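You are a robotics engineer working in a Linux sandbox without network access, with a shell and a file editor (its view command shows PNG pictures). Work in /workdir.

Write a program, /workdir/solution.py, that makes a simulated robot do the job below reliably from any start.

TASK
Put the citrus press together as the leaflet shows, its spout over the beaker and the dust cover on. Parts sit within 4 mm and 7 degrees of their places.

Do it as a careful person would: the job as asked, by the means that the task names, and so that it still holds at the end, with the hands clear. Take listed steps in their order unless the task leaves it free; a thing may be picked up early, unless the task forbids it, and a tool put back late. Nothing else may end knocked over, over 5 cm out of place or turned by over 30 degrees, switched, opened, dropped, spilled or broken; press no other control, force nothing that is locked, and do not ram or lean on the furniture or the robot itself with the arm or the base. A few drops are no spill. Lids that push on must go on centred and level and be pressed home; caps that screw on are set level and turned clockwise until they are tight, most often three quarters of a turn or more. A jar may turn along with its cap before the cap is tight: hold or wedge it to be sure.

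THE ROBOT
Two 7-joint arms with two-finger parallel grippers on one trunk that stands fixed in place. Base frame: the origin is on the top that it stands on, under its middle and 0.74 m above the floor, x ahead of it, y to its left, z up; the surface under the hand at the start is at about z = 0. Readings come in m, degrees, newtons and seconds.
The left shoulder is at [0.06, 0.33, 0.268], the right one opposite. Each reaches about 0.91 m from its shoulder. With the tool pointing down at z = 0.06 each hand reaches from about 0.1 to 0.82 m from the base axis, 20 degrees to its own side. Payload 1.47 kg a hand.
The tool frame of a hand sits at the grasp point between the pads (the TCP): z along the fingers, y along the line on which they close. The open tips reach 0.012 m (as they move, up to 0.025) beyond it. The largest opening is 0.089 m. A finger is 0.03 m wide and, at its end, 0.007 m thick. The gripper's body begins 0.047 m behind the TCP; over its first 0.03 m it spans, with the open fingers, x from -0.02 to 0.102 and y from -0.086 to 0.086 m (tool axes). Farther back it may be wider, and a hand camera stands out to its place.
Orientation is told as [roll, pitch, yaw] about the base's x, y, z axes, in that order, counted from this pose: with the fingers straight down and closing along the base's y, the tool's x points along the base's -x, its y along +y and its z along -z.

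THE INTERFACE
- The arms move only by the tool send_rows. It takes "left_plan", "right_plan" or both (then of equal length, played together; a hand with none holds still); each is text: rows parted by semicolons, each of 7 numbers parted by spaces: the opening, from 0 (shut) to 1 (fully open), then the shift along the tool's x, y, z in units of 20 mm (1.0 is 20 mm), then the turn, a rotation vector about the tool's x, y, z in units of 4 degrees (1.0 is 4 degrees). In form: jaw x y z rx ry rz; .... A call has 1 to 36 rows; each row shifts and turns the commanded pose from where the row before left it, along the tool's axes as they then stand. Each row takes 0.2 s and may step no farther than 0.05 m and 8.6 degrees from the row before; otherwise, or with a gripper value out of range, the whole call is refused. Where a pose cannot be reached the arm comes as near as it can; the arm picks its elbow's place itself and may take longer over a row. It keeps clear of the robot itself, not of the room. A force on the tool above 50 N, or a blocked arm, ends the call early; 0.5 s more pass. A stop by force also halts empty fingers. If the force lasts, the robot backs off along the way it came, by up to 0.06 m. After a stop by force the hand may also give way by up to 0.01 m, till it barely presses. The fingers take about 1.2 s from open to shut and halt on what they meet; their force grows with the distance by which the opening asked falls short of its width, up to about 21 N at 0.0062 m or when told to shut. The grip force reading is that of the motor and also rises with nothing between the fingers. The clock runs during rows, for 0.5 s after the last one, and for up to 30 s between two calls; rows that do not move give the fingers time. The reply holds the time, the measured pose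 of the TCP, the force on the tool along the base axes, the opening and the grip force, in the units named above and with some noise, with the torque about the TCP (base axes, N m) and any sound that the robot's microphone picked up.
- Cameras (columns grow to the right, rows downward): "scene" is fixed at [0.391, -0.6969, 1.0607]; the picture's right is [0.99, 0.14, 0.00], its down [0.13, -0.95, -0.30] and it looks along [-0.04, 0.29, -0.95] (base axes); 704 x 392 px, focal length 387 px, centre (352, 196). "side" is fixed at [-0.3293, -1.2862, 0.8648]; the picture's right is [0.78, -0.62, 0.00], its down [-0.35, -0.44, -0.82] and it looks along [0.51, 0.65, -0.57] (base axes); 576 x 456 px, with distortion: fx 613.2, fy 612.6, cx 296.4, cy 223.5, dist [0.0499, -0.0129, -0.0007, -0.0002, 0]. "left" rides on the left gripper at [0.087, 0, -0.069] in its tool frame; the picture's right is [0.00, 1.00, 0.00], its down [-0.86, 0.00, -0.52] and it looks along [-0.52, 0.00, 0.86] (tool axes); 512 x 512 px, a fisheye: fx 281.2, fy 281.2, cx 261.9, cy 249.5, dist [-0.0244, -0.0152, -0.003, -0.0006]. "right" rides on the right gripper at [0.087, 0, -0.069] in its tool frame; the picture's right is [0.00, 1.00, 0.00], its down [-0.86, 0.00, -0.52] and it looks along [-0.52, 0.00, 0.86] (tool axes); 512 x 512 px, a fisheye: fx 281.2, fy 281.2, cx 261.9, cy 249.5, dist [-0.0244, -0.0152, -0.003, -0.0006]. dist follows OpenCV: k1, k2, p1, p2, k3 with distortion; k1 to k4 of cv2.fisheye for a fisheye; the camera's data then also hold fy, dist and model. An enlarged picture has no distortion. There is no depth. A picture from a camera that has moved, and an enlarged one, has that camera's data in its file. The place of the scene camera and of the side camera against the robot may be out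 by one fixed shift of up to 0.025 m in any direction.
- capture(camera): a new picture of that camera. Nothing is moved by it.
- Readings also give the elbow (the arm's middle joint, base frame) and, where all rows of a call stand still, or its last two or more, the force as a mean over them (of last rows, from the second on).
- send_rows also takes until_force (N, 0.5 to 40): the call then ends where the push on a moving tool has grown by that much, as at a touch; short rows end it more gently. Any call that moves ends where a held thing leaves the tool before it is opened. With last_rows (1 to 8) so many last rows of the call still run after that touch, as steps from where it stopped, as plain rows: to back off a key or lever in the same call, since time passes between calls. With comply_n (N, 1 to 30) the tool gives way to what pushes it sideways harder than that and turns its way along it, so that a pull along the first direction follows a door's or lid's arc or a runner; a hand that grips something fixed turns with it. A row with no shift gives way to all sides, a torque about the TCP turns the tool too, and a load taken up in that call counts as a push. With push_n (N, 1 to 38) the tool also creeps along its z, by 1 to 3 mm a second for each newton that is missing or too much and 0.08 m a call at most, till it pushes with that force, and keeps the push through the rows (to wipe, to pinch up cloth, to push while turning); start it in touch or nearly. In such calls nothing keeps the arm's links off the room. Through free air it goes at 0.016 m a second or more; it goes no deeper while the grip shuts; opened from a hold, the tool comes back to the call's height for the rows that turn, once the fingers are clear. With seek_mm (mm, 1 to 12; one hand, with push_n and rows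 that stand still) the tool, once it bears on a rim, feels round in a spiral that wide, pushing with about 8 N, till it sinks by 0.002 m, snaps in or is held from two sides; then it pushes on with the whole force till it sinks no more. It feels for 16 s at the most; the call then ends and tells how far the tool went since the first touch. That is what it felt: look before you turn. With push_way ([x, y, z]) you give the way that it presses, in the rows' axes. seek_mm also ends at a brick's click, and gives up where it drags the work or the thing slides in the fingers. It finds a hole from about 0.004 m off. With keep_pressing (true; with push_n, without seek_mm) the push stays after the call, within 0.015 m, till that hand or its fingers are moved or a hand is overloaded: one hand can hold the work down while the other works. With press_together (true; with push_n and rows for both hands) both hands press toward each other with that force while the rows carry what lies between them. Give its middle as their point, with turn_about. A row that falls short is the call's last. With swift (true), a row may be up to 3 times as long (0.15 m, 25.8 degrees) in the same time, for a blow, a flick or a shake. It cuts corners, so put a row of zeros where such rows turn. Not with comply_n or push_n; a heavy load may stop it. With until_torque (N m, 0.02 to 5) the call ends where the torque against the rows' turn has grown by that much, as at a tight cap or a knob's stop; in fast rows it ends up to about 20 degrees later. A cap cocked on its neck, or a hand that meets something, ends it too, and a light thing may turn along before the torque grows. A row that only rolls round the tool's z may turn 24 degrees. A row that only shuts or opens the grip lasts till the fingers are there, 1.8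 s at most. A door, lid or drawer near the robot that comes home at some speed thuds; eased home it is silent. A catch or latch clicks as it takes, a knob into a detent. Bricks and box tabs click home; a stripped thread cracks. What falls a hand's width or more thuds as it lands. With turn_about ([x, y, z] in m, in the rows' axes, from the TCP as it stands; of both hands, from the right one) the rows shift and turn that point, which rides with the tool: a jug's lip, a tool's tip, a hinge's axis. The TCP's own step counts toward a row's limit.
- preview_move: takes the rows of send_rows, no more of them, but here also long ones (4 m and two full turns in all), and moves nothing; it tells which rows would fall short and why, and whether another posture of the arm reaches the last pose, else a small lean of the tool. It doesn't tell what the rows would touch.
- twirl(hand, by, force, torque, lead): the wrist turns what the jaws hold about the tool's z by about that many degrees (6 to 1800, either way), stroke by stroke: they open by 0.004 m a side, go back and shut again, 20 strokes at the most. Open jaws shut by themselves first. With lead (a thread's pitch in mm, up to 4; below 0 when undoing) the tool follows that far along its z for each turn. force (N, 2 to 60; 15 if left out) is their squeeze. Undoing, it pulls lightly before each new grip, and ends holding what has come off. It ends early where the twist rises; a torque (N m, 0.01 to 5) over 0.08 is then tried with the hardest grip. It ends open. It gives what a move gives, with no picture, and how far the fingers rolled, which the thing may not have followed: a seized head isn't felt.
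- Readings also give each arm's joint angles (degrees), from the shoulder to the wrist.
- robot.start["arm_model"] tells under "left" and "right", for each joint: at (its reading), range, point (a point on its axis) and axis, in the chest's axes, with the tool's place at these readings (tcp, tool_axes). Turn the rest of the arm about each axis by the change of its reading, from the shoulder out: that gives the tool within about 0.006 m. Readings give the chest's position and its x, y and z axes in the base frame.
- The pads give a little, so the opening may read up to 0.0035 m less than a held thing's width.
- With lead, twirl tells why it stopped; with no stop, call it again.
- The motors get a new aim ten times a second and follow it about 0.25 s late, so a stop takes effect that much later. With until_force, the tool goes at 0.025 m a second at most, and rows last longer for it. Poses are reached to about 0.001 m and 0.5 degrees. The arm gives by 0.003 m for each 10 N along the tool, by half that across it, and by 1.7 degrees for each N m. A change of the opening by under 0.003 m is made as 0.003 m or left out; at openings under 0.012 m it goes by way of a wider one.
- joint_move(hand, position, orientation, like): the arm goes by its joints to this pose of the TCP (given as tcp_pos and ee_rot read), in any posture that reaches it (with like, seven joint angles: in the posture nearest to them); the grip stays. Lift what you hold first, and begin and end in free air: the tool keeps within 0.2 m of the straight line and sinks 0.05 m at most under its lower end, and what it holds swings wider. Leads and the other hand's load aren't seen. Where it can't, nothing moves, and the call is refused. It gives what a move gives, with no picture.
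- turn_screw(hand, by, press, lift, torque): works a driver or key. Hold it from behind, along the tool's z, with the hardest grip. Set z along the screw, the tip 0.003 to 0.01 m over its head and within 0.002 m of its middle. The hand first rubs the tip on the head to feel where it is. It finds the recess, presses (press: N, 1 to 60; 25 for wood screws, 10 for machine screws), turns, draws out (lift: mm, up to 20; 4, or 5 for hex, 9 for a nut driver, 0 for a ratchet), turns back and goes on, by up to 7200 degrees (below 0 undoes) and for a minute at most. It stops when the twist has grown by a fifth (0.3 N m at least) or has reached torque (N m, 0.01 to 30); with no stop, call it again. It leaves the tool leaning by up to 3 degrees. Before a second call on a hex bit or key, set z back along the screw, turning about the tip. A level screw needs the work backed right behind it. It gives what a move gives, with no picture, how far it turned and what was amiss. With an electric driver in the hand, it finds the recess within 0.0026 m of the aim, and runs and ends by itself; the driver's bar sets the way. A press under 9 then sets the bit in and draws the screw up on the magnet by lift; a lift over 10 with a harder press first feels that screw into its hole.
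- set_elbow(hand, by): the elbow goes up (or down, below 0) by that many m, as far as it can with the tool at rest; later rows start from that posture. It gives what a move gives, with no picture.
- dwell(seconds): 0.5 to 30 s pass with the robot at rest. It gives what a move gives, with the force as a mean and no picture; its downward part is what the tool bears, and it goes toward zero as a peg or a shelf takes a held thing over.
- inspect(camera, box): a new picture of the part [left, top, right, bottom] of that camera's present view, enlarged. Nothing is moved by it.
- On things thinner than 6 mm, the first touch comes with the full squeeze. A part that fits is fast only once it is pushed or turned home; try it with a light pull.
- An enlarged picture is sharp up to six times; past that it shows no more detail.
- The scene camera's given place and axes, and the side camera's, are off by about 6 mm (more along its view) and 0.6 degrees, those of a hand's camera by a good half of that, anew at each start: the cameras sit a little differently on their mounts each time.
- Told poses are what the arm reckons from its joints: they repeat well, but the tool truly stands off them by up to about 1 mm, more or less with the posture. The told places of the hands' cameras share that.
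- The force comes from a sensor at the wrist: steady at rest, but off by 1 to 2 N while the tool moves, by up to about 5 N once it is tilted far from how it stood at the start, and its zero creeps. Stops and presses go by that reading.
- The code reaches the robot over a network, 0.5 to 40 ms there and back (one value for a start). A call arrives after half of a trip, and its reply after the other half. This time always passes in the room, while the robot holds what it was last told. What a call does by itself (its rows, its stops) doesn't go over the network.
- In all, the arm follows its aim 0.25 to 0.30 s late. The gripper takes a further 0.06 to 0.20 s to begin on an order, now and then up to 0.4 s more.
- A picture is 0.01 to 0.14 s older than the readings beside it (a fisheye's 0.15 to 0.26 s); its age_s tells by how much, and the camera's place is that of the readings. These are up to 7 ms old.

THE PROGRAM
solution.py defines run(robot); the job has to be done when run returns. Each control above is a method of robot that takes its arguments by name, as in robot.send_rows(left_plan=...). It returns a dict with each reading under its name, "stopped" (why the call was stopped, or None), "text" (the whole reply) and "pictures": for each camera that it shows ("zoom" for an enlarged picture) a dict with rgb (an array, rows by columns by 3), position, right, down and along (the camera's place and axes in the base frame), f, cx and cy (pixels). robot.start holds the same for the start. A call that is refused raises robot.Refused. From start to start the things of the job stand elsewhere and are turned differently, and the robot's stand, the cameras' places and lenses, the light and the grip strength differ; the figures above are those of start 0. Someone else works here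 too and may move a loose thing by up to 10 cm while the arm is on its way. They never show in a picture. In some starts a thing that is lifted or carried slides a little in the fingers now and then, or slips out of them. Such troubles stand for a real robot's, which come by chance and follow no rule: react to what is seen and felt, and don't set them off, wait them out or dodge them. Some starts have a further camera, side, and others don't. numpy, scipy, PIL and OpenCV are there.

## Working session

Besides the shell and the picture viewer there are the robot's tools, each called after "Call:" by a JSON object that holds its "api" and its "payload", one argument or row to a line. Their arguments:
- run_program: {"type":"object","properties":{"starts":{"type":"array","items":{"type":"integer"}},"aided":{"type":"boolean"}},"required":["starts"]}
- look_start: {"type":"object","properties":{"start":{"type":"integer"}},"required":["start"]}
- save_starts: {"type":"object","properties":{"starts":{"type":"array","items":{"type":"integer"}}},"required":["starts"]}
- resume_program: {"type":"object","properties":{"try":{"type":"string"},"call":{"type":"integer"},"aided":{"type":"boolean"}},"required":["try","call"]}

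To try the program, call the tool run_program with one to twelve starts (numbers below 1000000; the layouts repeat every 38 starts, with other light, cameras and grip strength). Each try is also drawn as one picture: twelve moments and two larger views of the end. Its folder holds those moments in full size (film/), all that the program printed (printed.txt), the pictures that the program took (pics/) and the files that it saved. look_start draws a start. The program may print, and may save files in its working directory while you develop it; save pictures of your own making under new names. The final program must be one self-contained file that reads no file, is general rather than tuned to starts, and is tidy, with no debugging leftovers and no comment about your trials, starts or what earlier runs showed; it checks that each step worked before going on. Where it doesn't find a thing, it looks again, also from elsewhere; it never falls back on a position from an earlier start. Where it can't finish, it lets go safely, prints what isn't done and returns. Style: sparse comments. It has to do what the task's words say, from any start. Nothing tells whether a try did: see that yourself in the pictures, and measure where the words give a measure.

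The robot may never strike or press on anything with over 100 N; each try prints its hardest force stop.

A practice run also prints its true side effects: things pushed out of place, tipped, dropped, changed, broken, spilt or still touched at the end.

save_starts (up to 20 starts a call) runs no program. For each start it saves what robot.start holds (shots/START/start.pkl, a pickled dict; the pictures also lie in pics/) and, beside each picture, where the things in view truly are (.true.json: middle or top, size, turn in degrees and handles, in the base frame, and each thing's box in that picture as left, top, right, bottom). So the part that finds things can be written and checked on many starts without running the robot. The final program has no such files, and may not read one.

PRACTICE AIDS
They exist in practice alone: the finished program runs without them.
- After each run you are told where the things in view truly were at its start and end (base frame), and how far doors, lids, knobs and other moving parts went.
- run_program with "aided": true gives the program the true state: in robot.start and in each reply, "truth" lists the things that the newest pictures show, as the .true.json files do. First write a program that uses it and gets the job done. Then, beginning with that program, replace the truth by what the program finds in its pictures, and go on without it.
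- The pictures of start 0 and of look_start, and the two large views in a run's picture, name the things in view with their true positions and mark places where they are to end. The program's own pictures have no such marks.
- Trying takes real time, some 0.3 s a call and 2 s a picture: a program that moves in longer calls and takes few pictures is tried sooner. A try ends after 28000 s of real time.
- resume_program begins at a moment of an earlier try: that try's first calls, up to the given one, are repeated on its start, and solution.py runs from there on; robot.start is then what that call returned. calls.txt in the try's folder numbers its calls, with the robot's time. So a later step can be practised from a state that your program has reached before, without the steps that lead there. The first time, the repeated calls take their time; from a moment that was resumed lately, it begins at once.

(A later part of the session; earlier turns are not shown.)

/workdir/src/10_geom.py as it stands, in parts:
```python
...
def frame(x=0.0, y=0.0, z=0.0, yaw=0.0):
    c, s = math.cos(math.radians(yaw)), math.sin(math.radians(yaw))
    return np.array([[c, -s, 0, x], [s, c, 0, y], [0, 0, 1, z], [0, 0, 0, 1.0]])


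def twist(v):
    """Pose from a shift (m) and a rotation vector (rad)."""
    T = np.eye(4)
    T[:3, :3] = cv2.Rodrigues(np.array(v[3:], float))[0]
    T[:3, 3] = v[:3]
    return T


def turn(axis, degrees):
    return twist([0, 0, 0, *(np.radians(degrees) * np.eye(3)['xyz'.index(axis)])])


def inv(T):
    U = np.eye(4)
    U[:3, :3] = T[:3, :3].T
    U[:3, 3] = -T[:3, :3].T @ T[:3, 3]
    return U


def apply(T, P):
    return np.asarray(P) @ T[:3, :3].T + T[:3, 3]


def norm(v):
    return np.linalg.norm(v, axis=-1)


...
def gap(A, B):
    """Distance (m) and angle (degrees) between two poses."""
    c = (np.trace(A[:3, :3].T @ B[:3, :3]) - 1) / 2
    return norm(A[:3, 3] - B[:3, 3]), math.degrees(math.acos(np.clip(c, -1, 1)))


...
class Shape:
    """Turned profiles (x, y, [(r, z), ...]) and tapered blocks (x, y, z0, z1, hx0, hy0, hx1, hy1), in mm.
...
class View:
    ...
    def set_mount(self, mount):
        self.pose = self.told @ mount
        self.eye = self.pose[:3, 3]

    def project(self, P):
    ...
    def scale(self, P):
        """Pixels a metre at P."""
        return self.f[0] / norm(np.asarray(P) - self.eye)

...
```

View /workdir/tmp/m.png

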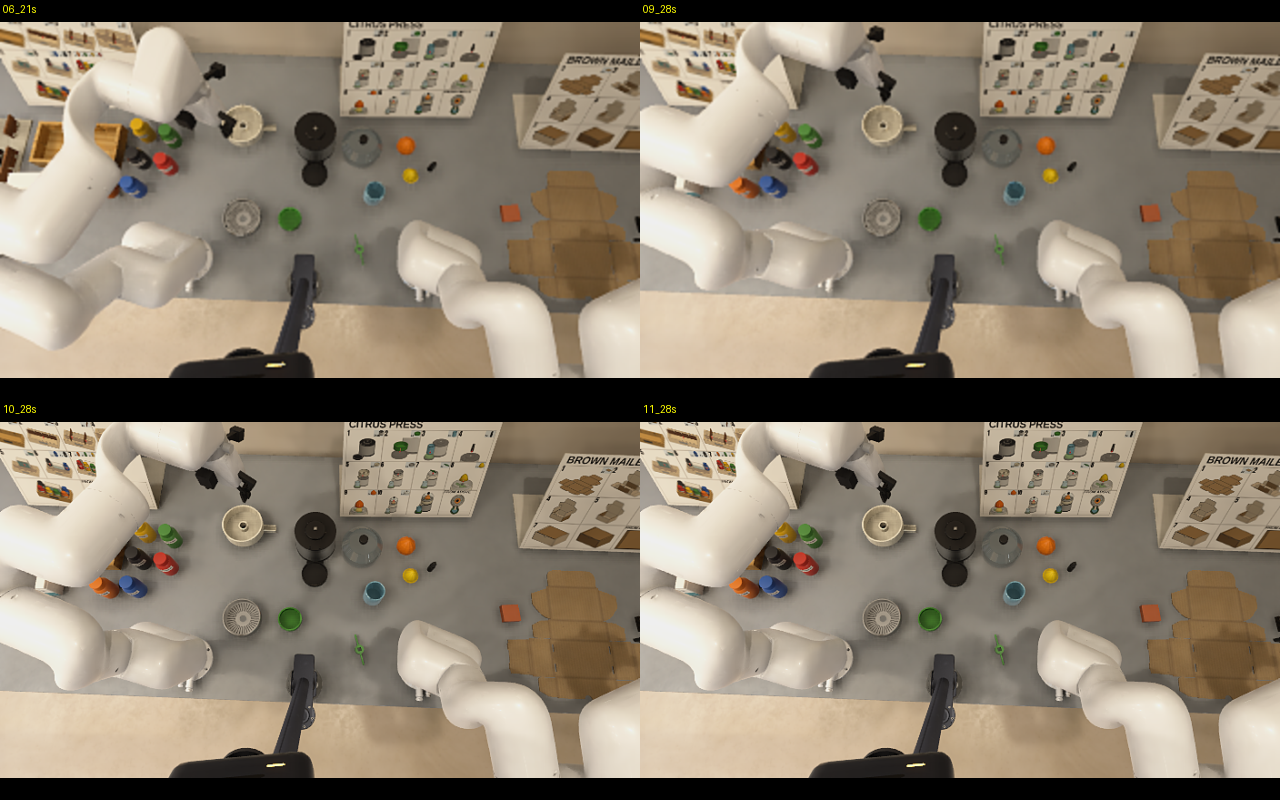

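```bash
cd /workdir; cat > src/20_parts.py <<'EOF'


# ---------------------------------------------------------------- the kit

def dome(*profile):
    return 0, 0, [(0, 0), *profile]


SHAPES = {
    'base': Shape(
        [dome((62, 0), (62, 10), (61, 10), (61, 91), (61.1, 91), (61.1, 95), (30, 95), (30, 101), (28, 103), (0, 103)),
         (0, -102, [(0, 0), (40, 0), (40, 12), (37, 12), (35.8, 10), (35.8, 5), (0, 5)])],
        [(0, 0, 103, 111.5, 4, 4), (0, 0, 111.5, 113, 4, 4, 2.5, 2.5), (14.2, -55.7, 95, 102, 3, 3),
         (-14.2, -55.7, 95, 102, 3, 3)]),
    'dish': Shape([dome((35, 0), (35, 19), (31, 19), (31, 4), (0, 4))]),
    'beaker': Shape([dome((28, 0), (28.6, 64.5), (27.1, 66), (25.4, 66), (25, 4), (0, 4))]),
    'spindle': Shape([dome((9, 0), (9, 30), (8, 31), (0, 31))],
                     [(0, 0, 31, 51.5, 5, 5), (0, 0, 51.5, 53, 5, 5, 3.5, 3.5)], step=1.5),
    'bowl': Shape([(0, 0, [(10, 9), (62, 9), (62, 45), (58, 45), (58, 13), (14.5, 13), (14.5, 31), (10, 31), (10, 9)])],
                  [(0, -80.5, 3, 6, 9.9, 19.5), (8.4, -80.5, 6, 16.5, 1.5, 19.5), (-8.4, -80.5, 6, 16.5, 1.5, 19.5)]),
    'strainer': Shape([(0, 0, [(10.3, 0), (56, 0), (56, 28.5), (54.7, 30), (52, 30), (52, 4), (10.3, 4), (10.3, 0)])]),
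    'paddle': Shape([dome((13, 0), (13, 12), (0, 12))], [(0, 0, 0.5, 11.4, 46, 2)], [(0, 0, 12, 12, 5.4, 5.4)], step=1.8),
    'small cone': Shape([dome((24, 0), (24, 3), (20, 3), (20, 13), (17.6, 20), (11.5, 30), (2, 38), (0, 38))]),
    'large cone': Shape([dome((28.5, 0), (28.5, 13), (24.4, 24), (16.5, 36), (1, 48), (0, 48))]),
    'cover': Shape([dome((61.5, 0), (61.5, 42), (43, 65), (11, 65), (11, 70), (12.8, 70), (12.8, 85), (11.8, 86), (0, 86))]),
}
EOF
cat > src/40_arm.py <<'EOF'


# ---------------------------------------------------------------- the arms

SIDES = ('left', 'right')
SHOULDER = {'left': np.array([0.06, 0.33, 0.268]), 'right': np.array([0.06, -0.33, 0.268])}
OUTWARD = {'left': 1, 'right': -1}
UPPER_ARM, FOREARM, WRIST_OFFSET, HAND_LENGTH = 0.2977, 0.3511, 0.076, 0.247
FULL_OPENING = 0.0888
DOWN = np.diag([-1.0, 1, -1, 1])


class Trouble(Exception):
    pass


def tool(x, y, z, yaw, lean=0.0):
    """A pose with the fingers down; a positive lean raises the camera."""
    return frame(x, y, z, yaw) @ DOWN @ turn('y', lean)


def lifted(T, dz):
    return frame(z=dz) @ T


def heading(T):
    return math.degrees(math.atan2(-T[0, 1], T[1, 1]))


def bearing(side, T):
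    """Distance and direction of the tool from the shoulder, and the wrist's turn (0 to 360) against that."""
    d = T[:2, 3] - SHOULDER[side][:2]
    azimuth = math.degrees(math.atan2(d[1], d[0]))
    return norm(d), azimuth, (heading(T) - azimuth) % 360


def around(side, r, azimuth, z, wrist, lean=0.0):
    x, y = SHOULDER[side][:2] + r * np.array([math.cos(math.radians(azimuth)), math.sin(math.radians(azimuth))])
    return tool(x, y, z, azimuth + wrist, lean)


def wrist_centre(side, T):
    """The wrist's centre as seen from the shoulder, for an arm that lies in an upright plane."""
    p = T[:3, 3] - HAND_LENGTH * T[:3, 2] - SHOULDER[side]
    out = np.array([p[0], p[1], 0])
    out = out - T[:3, 2] * (out @ T[:3, 2])
    return p - WRIST_OFFSET * out / (norm(out) + 1e-9)


def plain_posture(side, T):
    w = wrist_centre(side, T)
    d = np.clip(norm(w), 0.14, 0.647)
    inner = math.acos((UPPER_ARM ** 2 + d * d - FOREARM ** 2) / (2 * UPPER_ARM * d))
    j2 = math.degrees(math.atan2(norm(w[:2]), w[2]) - inner) - 10.2
    j4 = math.degrees(math.acos((d * d - UPPER_ARM ** 2 - FOREARM ** 2) / (2 * UPPER_ARM * FOREARM))) + 22.9
    azimuth = math.degrees(math.atan2(w[1], w[0]))
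    j7 = (heading(T) - azimuth) % 360 - 180
    return [round(v, 1) for v in (-OUTWARD[side] * azimuth, j2, 0, j4, 0, 180 - j2 - j4, OUTWARD[side] * j7)]


def between(A, B, s):
    T = A @ twist([0, 0, 0, *(s * Rotation.from_matrix(A[:3, :3].T @ B[:3, :3]).as_rotvec())])
    T[:3, 3] = A[:3, 3] + s * (B[:3, 3] - A[:3, 3])
    return T


def sweep(side, A, B):
    """Poses from A to B that go round the shoulder and keep the wrist within its range."""
    ends = [np.array([*bearing(side, T)[:2], T[2, 3], bearing(side, T)[2]]) for T in (A, B)]
    leans = [inv(around(side, *e)) @ T for e, T in zip(ends, (A, B))]
    d = ends[1] - ends[0]
    n = int(max(abs(d[1]) / 10, abs(d[3]) / 30, abs(d[0]) / 0.08, gap(*leans)[1] / 15)) + 1
    return [around(side, *(ends[0] + d * i / n)) @ between(*leans, i / n) for i in range(1, n + 1)]


class Arm:
    def __init__(self, robot, side):
        self.robot, self.side = robot, side
        self.reading = robot.start
        self.opening = FULL_OPENING
        self.mount = np.eye(4)
        self.lens = robot.start['pictures'][side]
        self.camera = inv(self.pose) @ View(self.lens).told

    def read(self, name):
        return np.array(self.reading[self.side + '_' + name], float)

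    @property
    def pose(self):
        T = frame(*self.read('tcp_pos'))
        T[:3, :3] = Rotation.from_euler('xyz', self.read('ee_rot'), degrees=True).as_matrix() @ DOWN[:3, :3]
        return T

    @property
    def width(self):
        return float(self.read('gripper_width'))

    def rows(self, poses, step, spin):
        rows, T = [], self.pose
        for goal in poses:
            d, a = gap(T, goal)
            n = max(1, math.ceil(d / step), math.ceil(a / spin))
            line = [between(T, goal, i / n) for i in range(n + 1)]
            for A, B in zip(line, line[1:]):
                D = inv(A) @ B
                rows.append([*(D[:3, 3] / 0.02), *(Rotation.from_matrix(D[:3, :3]).as_rotvec(degrees=True) / 4)])
            T = goal
        return rows

    def plan(self, rows, opening):
        jaw = min(1.0, opening / FULL_OPENING)
        return {self.side + '_plan': '; '.join(' '.join('%.4f' % v for v in (jaw, *row)) for row in rows)}

    def send(self, rows, **options):
        for i in range(0, len(rows), 36):
            self.reading = self.robot.send_rows(**self.plan(rows[i:i + 36], self.opening), **options)
            if self.reading['stopped']:
                break
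        return self.reading['stopped']

    def move(self, poses, step=0.035, spin=8.0, **options):
        return self.send(self.rows(poses, step, spin) + ([] if options else [[0] * 6] * 2), **options)

    def can_follow(self, poses, opening=None):
        rows = self.rows(poses, 10, 100)
        opening = self.opening if opening is None else opening
        try:
            return 'every row is in reach' in self.robot.preview_move(**self.plan(rows, opening))['text']
        except self.robot.Refused:
            return False

    def swing(self, T):
        """Go to T by the joints, into the plain posture."""
        angles = Rotation.from_matrix(T[:3, :3] @ DOWN[:3, :3]).as_euler('xyz', degrees=True)
        try:
            self.reading = self.robot.joint_move(hand=self.side, position=[float(v) for v in T[:3, 3]],
                                                 orientation=[float(v) for v in angles],
                                                 like=plain_posture(self.side, T))
        except self.robot.Refused:
            return False
        return gap(self.pose, T)[0] < 0.01

    def wait(self, seconds=0.5):
        self.reading = self.robot.send_rows(**self.plan([[0] * 6] * max(1, round(seconds / 0.2)), self.opening))

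    def set_opening(self, opening):
        self.opening = min(opening, FULL_OPENING)
        self.send([[0] * 6])

    def picture(self):
        return View(self.robot.capture(camera=self.side)['pictures'][self.side], self.mount)

    def close_up(self, points, margin=0.012):
        """An enlarged picture that holds the given points."""
        eye = View(self.lens)
        eye.told = self.pose @ self.camera
        eye.set_mount(self.mount)
        uv = eye.project(points)
        middle = (uv.min(0) + uv.max(0)) / 2
        half = np.ptp(uv, axis=0).max() / 2 + margin * eye.scale(np.mean(points, 0))
        half = np.clip(half, eye.w / 12, eye.w / 3)
        middle = np.clip(middle, half, np.array([eye.w, eye.h]) - half)
        box = [int(round(v)) for v in (*(middle - half), *(middle + half))]
        return View(self.robot.inspect(camera=self.side, box=box)['pictures']['zoom'], self.mount)
EOF
cat > dev/hook.py <<'EOF'

import pickle as _pk, os as _os, time as _time
class Spy:
    def __init__(s,robot,keep=True):
        s._r=robot; s.start=robot.start; s.Refused=robot.Refused; s.truth={t['name']:t for t in robot.start.get('truth',[])}; s.n=0; s.last=robot.start; s.keep=keep; s.tag=''
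    def __getattr__(s,name):
        f=getattr(s._r,name)
        def g(**kw):
            r=f(**kw); s.n+=1
            for t in r.get('truth',[]): s.truth[t['name']]=t
            if 'left_tcp_pos' in r: s.last=r
            if r.get('pictures') and s.keep:
                for k,p in r['pictures'].items():
                    q=dict(p); q['png']=cv2.imencode('.png',p['rgb'])[1]; del q['rgb']
                    _pk.dump(dict(pic=q,cam=kw.get('camera'),truth=dict(s.truth),tag=s.tag,reading={a:b for a,b in s.last.items() if a.startswith(('left_','right_'))}),open('v%04d.pkl'%s.n,'wb'))
            if r.get('stopped'): print('   [%d t=%s] %s STOP %s'%(s.n,r.get('t'),name,r['stopped']))
            if 'heard' in r: print('   [%d] heard'%s.n,r['heard'])
            return r
        return g
EOF
cat > dev/e5.py <<'EOF'
def run(robot):
    robot=Spy(robot); A={s:Arm(robot,s) for s in SIDES}
    def sw(a,T,tag=''):
        t=robot.last['t']; ok=a.swing(T); print(a.side,tag,ok,round(robot.last['t']-t,1),a.read('joint angles'),plain_posture(a.side,T),np.round(gap(a.pose,T),4)); a.wait(0.2)
    park=lambda a: sw(a,around(a.side,0.4,OUTWARD[a.side]*90,0.35,180),'park')
    for a in A.values(): a.move([lifted(a.pose,0.38-a.pose[2,3])])
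    park(A['right'])
    tb=robot.truth['citrus press base']; B=frame(*tb['centre'][:2],0,tb['yaw'])@frame(0,0.04)
    for side in SIDES:
        a=A[side]; o=OUTWARD[side]
        for r,az,wr in ((0.30,-55*o,180),(0.28,0,180),(0.28,55*o,180)):
            if side=='left' and az>0: continue
            sw(a,around(side,r,az,0.36,wr,20)); robot.tag='survey'; a.picture()
        r,az,_=bearing(side,B)
        for wr,z,back,lean in ((180,0.2,0.0,0),(90,0.3,0.0,10),(90,0.19,0.03,0),(270,0.19,0.03,0),(270,0.3,0.0,10)):
            T=tool(*B[:2,3],z,az+wr,lean)@frame(-back)
            if (T@frame(0.11))[0,3]>0.58: T=tool(*B[:2,3],max(z,0.28),az+wr,lean)@frame(-back)
            if wr==180: sw(a,lifted(T,0.32-T[2,3])); a.move([T])
            else: a.move(sweep(side,a.pose,T))
            robot.tag='calib'; a.close_up(apply(B,SHAPES['base'].points))
            robot.tag='fingers'
        a.move([lifted(a.pose,0.05)])
        sw(a,around(side,0.35,-30*o,0.3,180))
        a.close_up(apply(a.pose,[[0,-0.06,0.01],[0,0.06,-0.02]]))
        park(a)
EOF
cat src/10_geom.py src/20_parts.py src/40_arm.py dev/hook.py dev/e5.py > solution.py; python3 -c "exec(open('solution.py').read())"
```

```text
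(no output)
```

Call:
{"api": "run_program", "payload": {
  "starts": [0,5],
  "aided": true
}}

```text
start 0: the program ran to its end; ended at 68 s after 55 calls; force stops 0; side effects: none; picture: runs/007_start0/film.png
truly, at the start (base frame, m): citrus press base middle [0.396, -0.301, 0.057], turned -81.0 degrees; drip dish middle [0.186, -0.214, 0.01], turned -125.0 degrees; juice beaker middle [0.468, -0.652, 0.033], turned 21.0 degrees; drive spindle middle [0.38, -0.19, 0.027], turned -73.0 degrees; spouted juice bowl middle [0.469, -0.029, 0.023], turned 177.0 degrees; pulp strainer middle [0.294, -0.062, 0.015], turned -29.0 degrees; pulp paddle middle [0.22, -0.402, 0.006], turned -179.0 degrees; small reamer cone middle [0.169, -0.327, 0.019], turned -138.0 degrees; large reamer cone middle [0.229, -0.57, 0.024], turned 174.0 degrees; dust cover middle [0.408, -0.463, 0.043], turned -98.0 degrees; oregano pot middle [0.425, 0.13, 0.043], turned -85.0 degrees; paprika pot middle [0.335, 0.13, 0.043], turned -82.0 degrees; terracotta sample middle [0.23, -0.9, 0.008], turned -85.0 degrees; brown mailer left inner wall middle [0.103, -0.917, 0.002], turned to 0.0 degrees (shut 90.0, open 0.0); pepper pot middle [0.35, 0.215, 0.043], turned -76.0 degrees; turmeric pot middle [0.44, 0.215, 0.043], turned -102.0 degrees
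truly, at the end (base frame, m): citrus press base middle [0.396, -0.301, 0.057], turned -81.0 degrees; drip dish middle [0.186, -0.214, 0.01], turned -125.0 degrees; juice beaker middle [0.468, -0.652, 0.033], turned 21.0 degrees; drive spindle middle [0.38, -0.19, 0.027], turned -73.0 degrees; spouted juice bowl middle [0.469, -0.029, 0.023], turned 177.0 degrees; pulp strainer middle [0.294, -0.062, 0.015], turned -29.0 degrees; pulp paddle middle [0.22, -0.402, 0.006], turned -179.0 degrees; small reamer cone middle [0.169, -0.327, 0.019], turned -138.0 degrees; large reamer cone middle [0.229, -0.57, 0.024], turned 174.0 degrees; dust cover middle [0.408, -0.463, 0.043], turned -98.0 degrees; brown mailer left inner wall middle [0.103, -0.917, 0.002], turned to 0.0 degrees (shut 90.0, open 0.0); brown mailer left wall top middle [0.103, -0.949, 0.002], turned to 0.0 degrees (shut 90.0, open 0.0); terracotta sample middle [0.23, -0.9, 0.008], turned -85.0 degrees; cross divider middle [0.31, 0.61, 0.028], turned 0.0 degrees; sea salt tin middle [0.255, 0.5, 0.041], turned -87.0 degrees; brown mailer left outer wall middle [0.103, -0.982, 0.002], turned to -0.0 degrees (shut 90.0, open 0.0)
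truly, parts that move: brown mailer left inner wall turns from 90 (shut) to 0 (open) degrees: 0 at the start, 0 to 0 on the way, 0 at the end; brown mailer left wall top turns from 90 (shut) to 0 (open) degrees: 0 at the start, 0 to 0 on the way, 0 at the end; brown mailer left back ear turns from 90 (shut) to 0 (open) degrees: 0 at the start, 0 to 0 on the way, 0 at the end; brown mailer left outer wall turns from 90 (shut) to 0 (open) degrees: -0 at the start, -0 to -0 on the way, -0 at the end; brown mailer left front ear turns from 90 (shut) to 0 (open) degrees: -0 at the start, -0 to -0 on the way, -0 at the end
right park True 2.9 [-86.  -14.9  -3.5 112.5  -0.7  82.7   0.9] [-90.0, -15.1, 0, 112.5, 0, 82.6, -0.0] [0.0006 0.4126]
left  True 3.1 [ 36.5 -53.4  11.2 141.9  12.9  71.4 -12.3] [55.0, -52.0, 0, 142.2, 0, 89.9, 0.0] [0.0006 0.2153]
left  True 1.4 [ 17.5 -57.4  -9.6 143.6 -12.3  73.9  12.3] [0.0, -56.4, 0, 143.9, 0, 92.5, 0.0] [0.0003 0.1   ]
left  False 0.0 [ 17.5 -57.4  -9.6 143.6 -12.4  73.8  12.2] [59.0, 50.6, 0, 31.5, 0, 98.0, 0.0] [ 0.6334 61.9391]
left  True 2.8 [ 31.5 -25.3  -1.3 129.4  -0.6  75.8   0.3] [30.0, -25.2, 0, 129.3, 0, 75.9, 0.0] [0.0008 0.1   ]
left park True 3.2 [-86.9 -15.   -2.8 112.4  -0.5  82.6   0.6] [-90.0, -15.1, 0, 112.5, 0, 82.6, 0.0] [0.0004 0.3001]
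right  True 3.1 [ 36.6 -53.2  11.1 141.7  12.9  71.5 -12.1] [55.0, -52.0, 0, 142.2, 0, 89.9, 0.0] [0.0008 0.2585]
right  True 1.4 [ 17.3 -57.2  -9.6 143.4 -12.1  74.1  12.2] [-0.0, -56.4, 0, 143.9, 0, 92.5, -0.0] [2.000e-04 3.162e-01]
right  True 2.5 [-71.4 -57.4   8.9 143.8  11.6  73.5 -11.6] [-55.0, -56.4, 0, 143.9, 0, 92.5, -0.0] [0.0005 0.2586]
right  True 2.4 [ 5.000e+00 -1.980e+01  4.000e-01  1.217e+02  1.000e-01  7.810e+01
  1.000e-01] [5.4, -19.8, 0, 121.6, 0, 78.2, -0.0] [0.0006 0.1187]
right  True 2.6 [ 2.990e+01 -2.500e+01  1.000e-01  1.292e+02  1.000e-01  7.600e+01
 -2.000e-01] [30.0, -25.2, 0, 129.3, 0, 75.9, -0.0] [0.0004 0.2828]
right park True 3.9 [-86.6 -15.   -2.9 112.4  -0.6  82.8   0.6] [-90.0, -15.1, 0, 112.5, 0, 82.6, -0.0] [0.0008 0.2236]

start 5: the program ran to its end; ended at 80 s after 55 calls; force stops 0; side effects: none; picture: runs/007_start5/film.png
truly, at the start (base frame, m): citrus press base middle [0.361, 0.139, 0.057], turned 122.0 degrees; drip dish middle [0.169, 0.078, 0.01], turned 178.0 degrees; juice beaker middle [0.303, -0.099, 0.033], turned 169.0 degrees; drive spindle middle [0.208, 0.313, 0.027], turned 98.0 degrees; spouted juice bowl middle [0.5, 0.361, 0.023], turned 78.0 degrees; pulp strainer middle [0.295, 0.357, 0.015], turned -92.0 degrees; pulp paddle middle [0.355, -0.315, 0.006], turned 179.0 degrees; small reamer cone middle [0.197, -0.026, 0.019], turned -58.0 degrees; large reamer cone middle [0.254, -0.218, 0.024], turned -19.0 degrees; dust cover middle [0.435, -0.099, 0.043], turned -64.0 degrees; leaflet middle [0.634, -0.17, 0.133], turned -90.0 degrees
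truly, at the end (base frame, m): citrus press base middle [0.361, 0.139, 0.057], turned 122.0 degrees; drip dish middle [0.169, 0.078, 0.01], turned 178.0 degrees; juice beaker middle [0.303, -0.099, 0.033], turned 169.0 degrees; drive spindle middle [0.208, 0.313, 0.027], turned 98.0 degrees; spouted juice bowl middle [0.5, 0.361, 0.023], turned 78.0 degrees; pulp strainer middle [0.295, 0.357, 0.015], turned -92.0 degrees; pulp paddle middle [0.355, -0.315, 0.006], turned 179.0 degrees; small reamer cone middle [0.197, -0.026, 0.019], turned -58.0 degrees; large reamer cone middle [0.254, -0.218, 0.024], turned -19.0 degrees; dust cover middle [0.435, -0.099, 0.043], turned -64.0 degrees; brown mailer front wall middle [0.02, -0.7, 0.002], turned to 0.0 degrees (shut 90.0, open 0.0); brown mailer middle [0.103, -0.7, 0.002], turned -90.0 degrees; brown mailer right front ear middle [0.021, -0.809, 0.002], turned to -0.0 degrees (shut 90.0, open 0.0); brown mailer right outer wall middle [0.103, -0.818, 0.002], turned to -0.0 degrees (shut 90.0, open 0.0); cumin pot middle [0.255, 0.7, 0.043], turned -96.0 degrees; brown mailer right wall top middle [0.103, -0.851, 0.002], turned to 0.0 degrees (shut 90.0, open 0.0)
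truly, parts that move: brown mailer back wall turns from 90 (shut) to 0 (open) degrees: -0 at the start, -0 to -0 on the way, -0 at the end; brown mailer left front ear turns from 90 (shut) to 0 (open) degrees: -0 at the start, -0 to -0 on the way, -0 at the end; brown mailer left outer wall turns from 90 (shut) to 0 (open) degrees: -0 at the start, -0 to -0 on the way, -0 at the end; brown mailer left wall top turns from 90 (shut) to 0 (open) degrees: 0 at the start, 0 to 0 on the way, 0 at the end; brown mailer left back ear turns from 90 (shut) to 0 (open) degrees: 0 at the start, 0 to 0 on the way, 0 at the end; brown mailer front wall turns from 90 (shut) to 0 (open) degrees: 0 at the start, 0 to 0 on the way, 0 at the end; brown mailer right outer wall turns from 90 (shut) to 0 (open) degrees: -0 at the start, -0 to -0 on the way, -0 at the end; brown mailer left lid wing turns from 90 (shut) to 0 (open) degrees: 0 at the start, 0 to 0 on the way, 0 at the end
right park True 3.6 [-86.8 -15.2  -2.9 112.7  -0.6  82.5   0.6] [-90.0, -15.1, 0, 112.5, 0, 82.6, -0.0] [0.0011 0.245 ]
left  True 3.2 [ 36.5 -53.2  11.  141.7  13.   71.5 -12.6] [55.0, -52.0, 0, 142.2, 0, 89.9, 0.0] [0.0004 0.2585]
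left  True 2.1 [ 17.5 -57.4  -9.4 143.5 -12.3  74.1  12.5] [0.0, -56.4, 0, 143.9, 0, 92.5, 0.0] [0.0011 0.1919]
left  True 2.2 [ 37.1 -27.1   1.  127.6   0.5  79.5  -0.4] [38.5, -26.9, 0, 127.4, 0, 79.6, 0.0] [0.0014 0.2676]
left  True 2.5 [ 31.1 -25.4  -0.9 129.6  -0.4  75.7   0.4] [30.0, -25.2, 0, 129.3, 0, 75.9, 0.0] [0.0004 0.2236]
left park True 3.2 [-86.7 -15.1  -2.8 112.5  -0.8  82.6   0.7] [-90.0, -15.1, 0, 112.5, 0, 82.6, 0.0] [0.0006 0.1732]
right  True 3.1 [ 36.5 -53.4  11.1 141.9  13.   71.3 -12.4] [55.0, -52.0, 0, 142.2, 0, 89.9, 0.0] [0.0007 0.1906]
right  True 1.3 [ 17.5 -57.6 -10.  143.7 -12.1  73.7  12. ] [-0.0, -56.4, 0, 143.9, 0, 92.5, -0.0] [0.0007 0.3906]
right  True 2.6 [-71.4 -57.1   9.  143.5  11.5  73.8 -11.3] [-55.0, -56.4, 0, 143.9, 0, 92.5, -0.0] [0.0005 0.2236]
right  True 3.3 [56.5  8.3  3.1 91.8 -0.4 79.8  0.3] [59.2, 8.3, 0, 91.6, 0, 80.0, 0.0] [0.0005 0.2004]
right  True 2.6 [ 2.940e+01 -2.530e+01  5.000e-01  1.295e+02  2.000e-01  7.570e+01
 -1.000e-01] [30.0, -25.2, 0, 129.3, 0, 75.9, -0.0] [0.0007 0.1   ]
right park True 3.1 [-86.8 -15.   -2.7 112.4  -0.8  82.7   0.6] [-90.0, -15.1, 0, 112.5, 0, 82.6, -0.0] [0.0005 0.1733]
```

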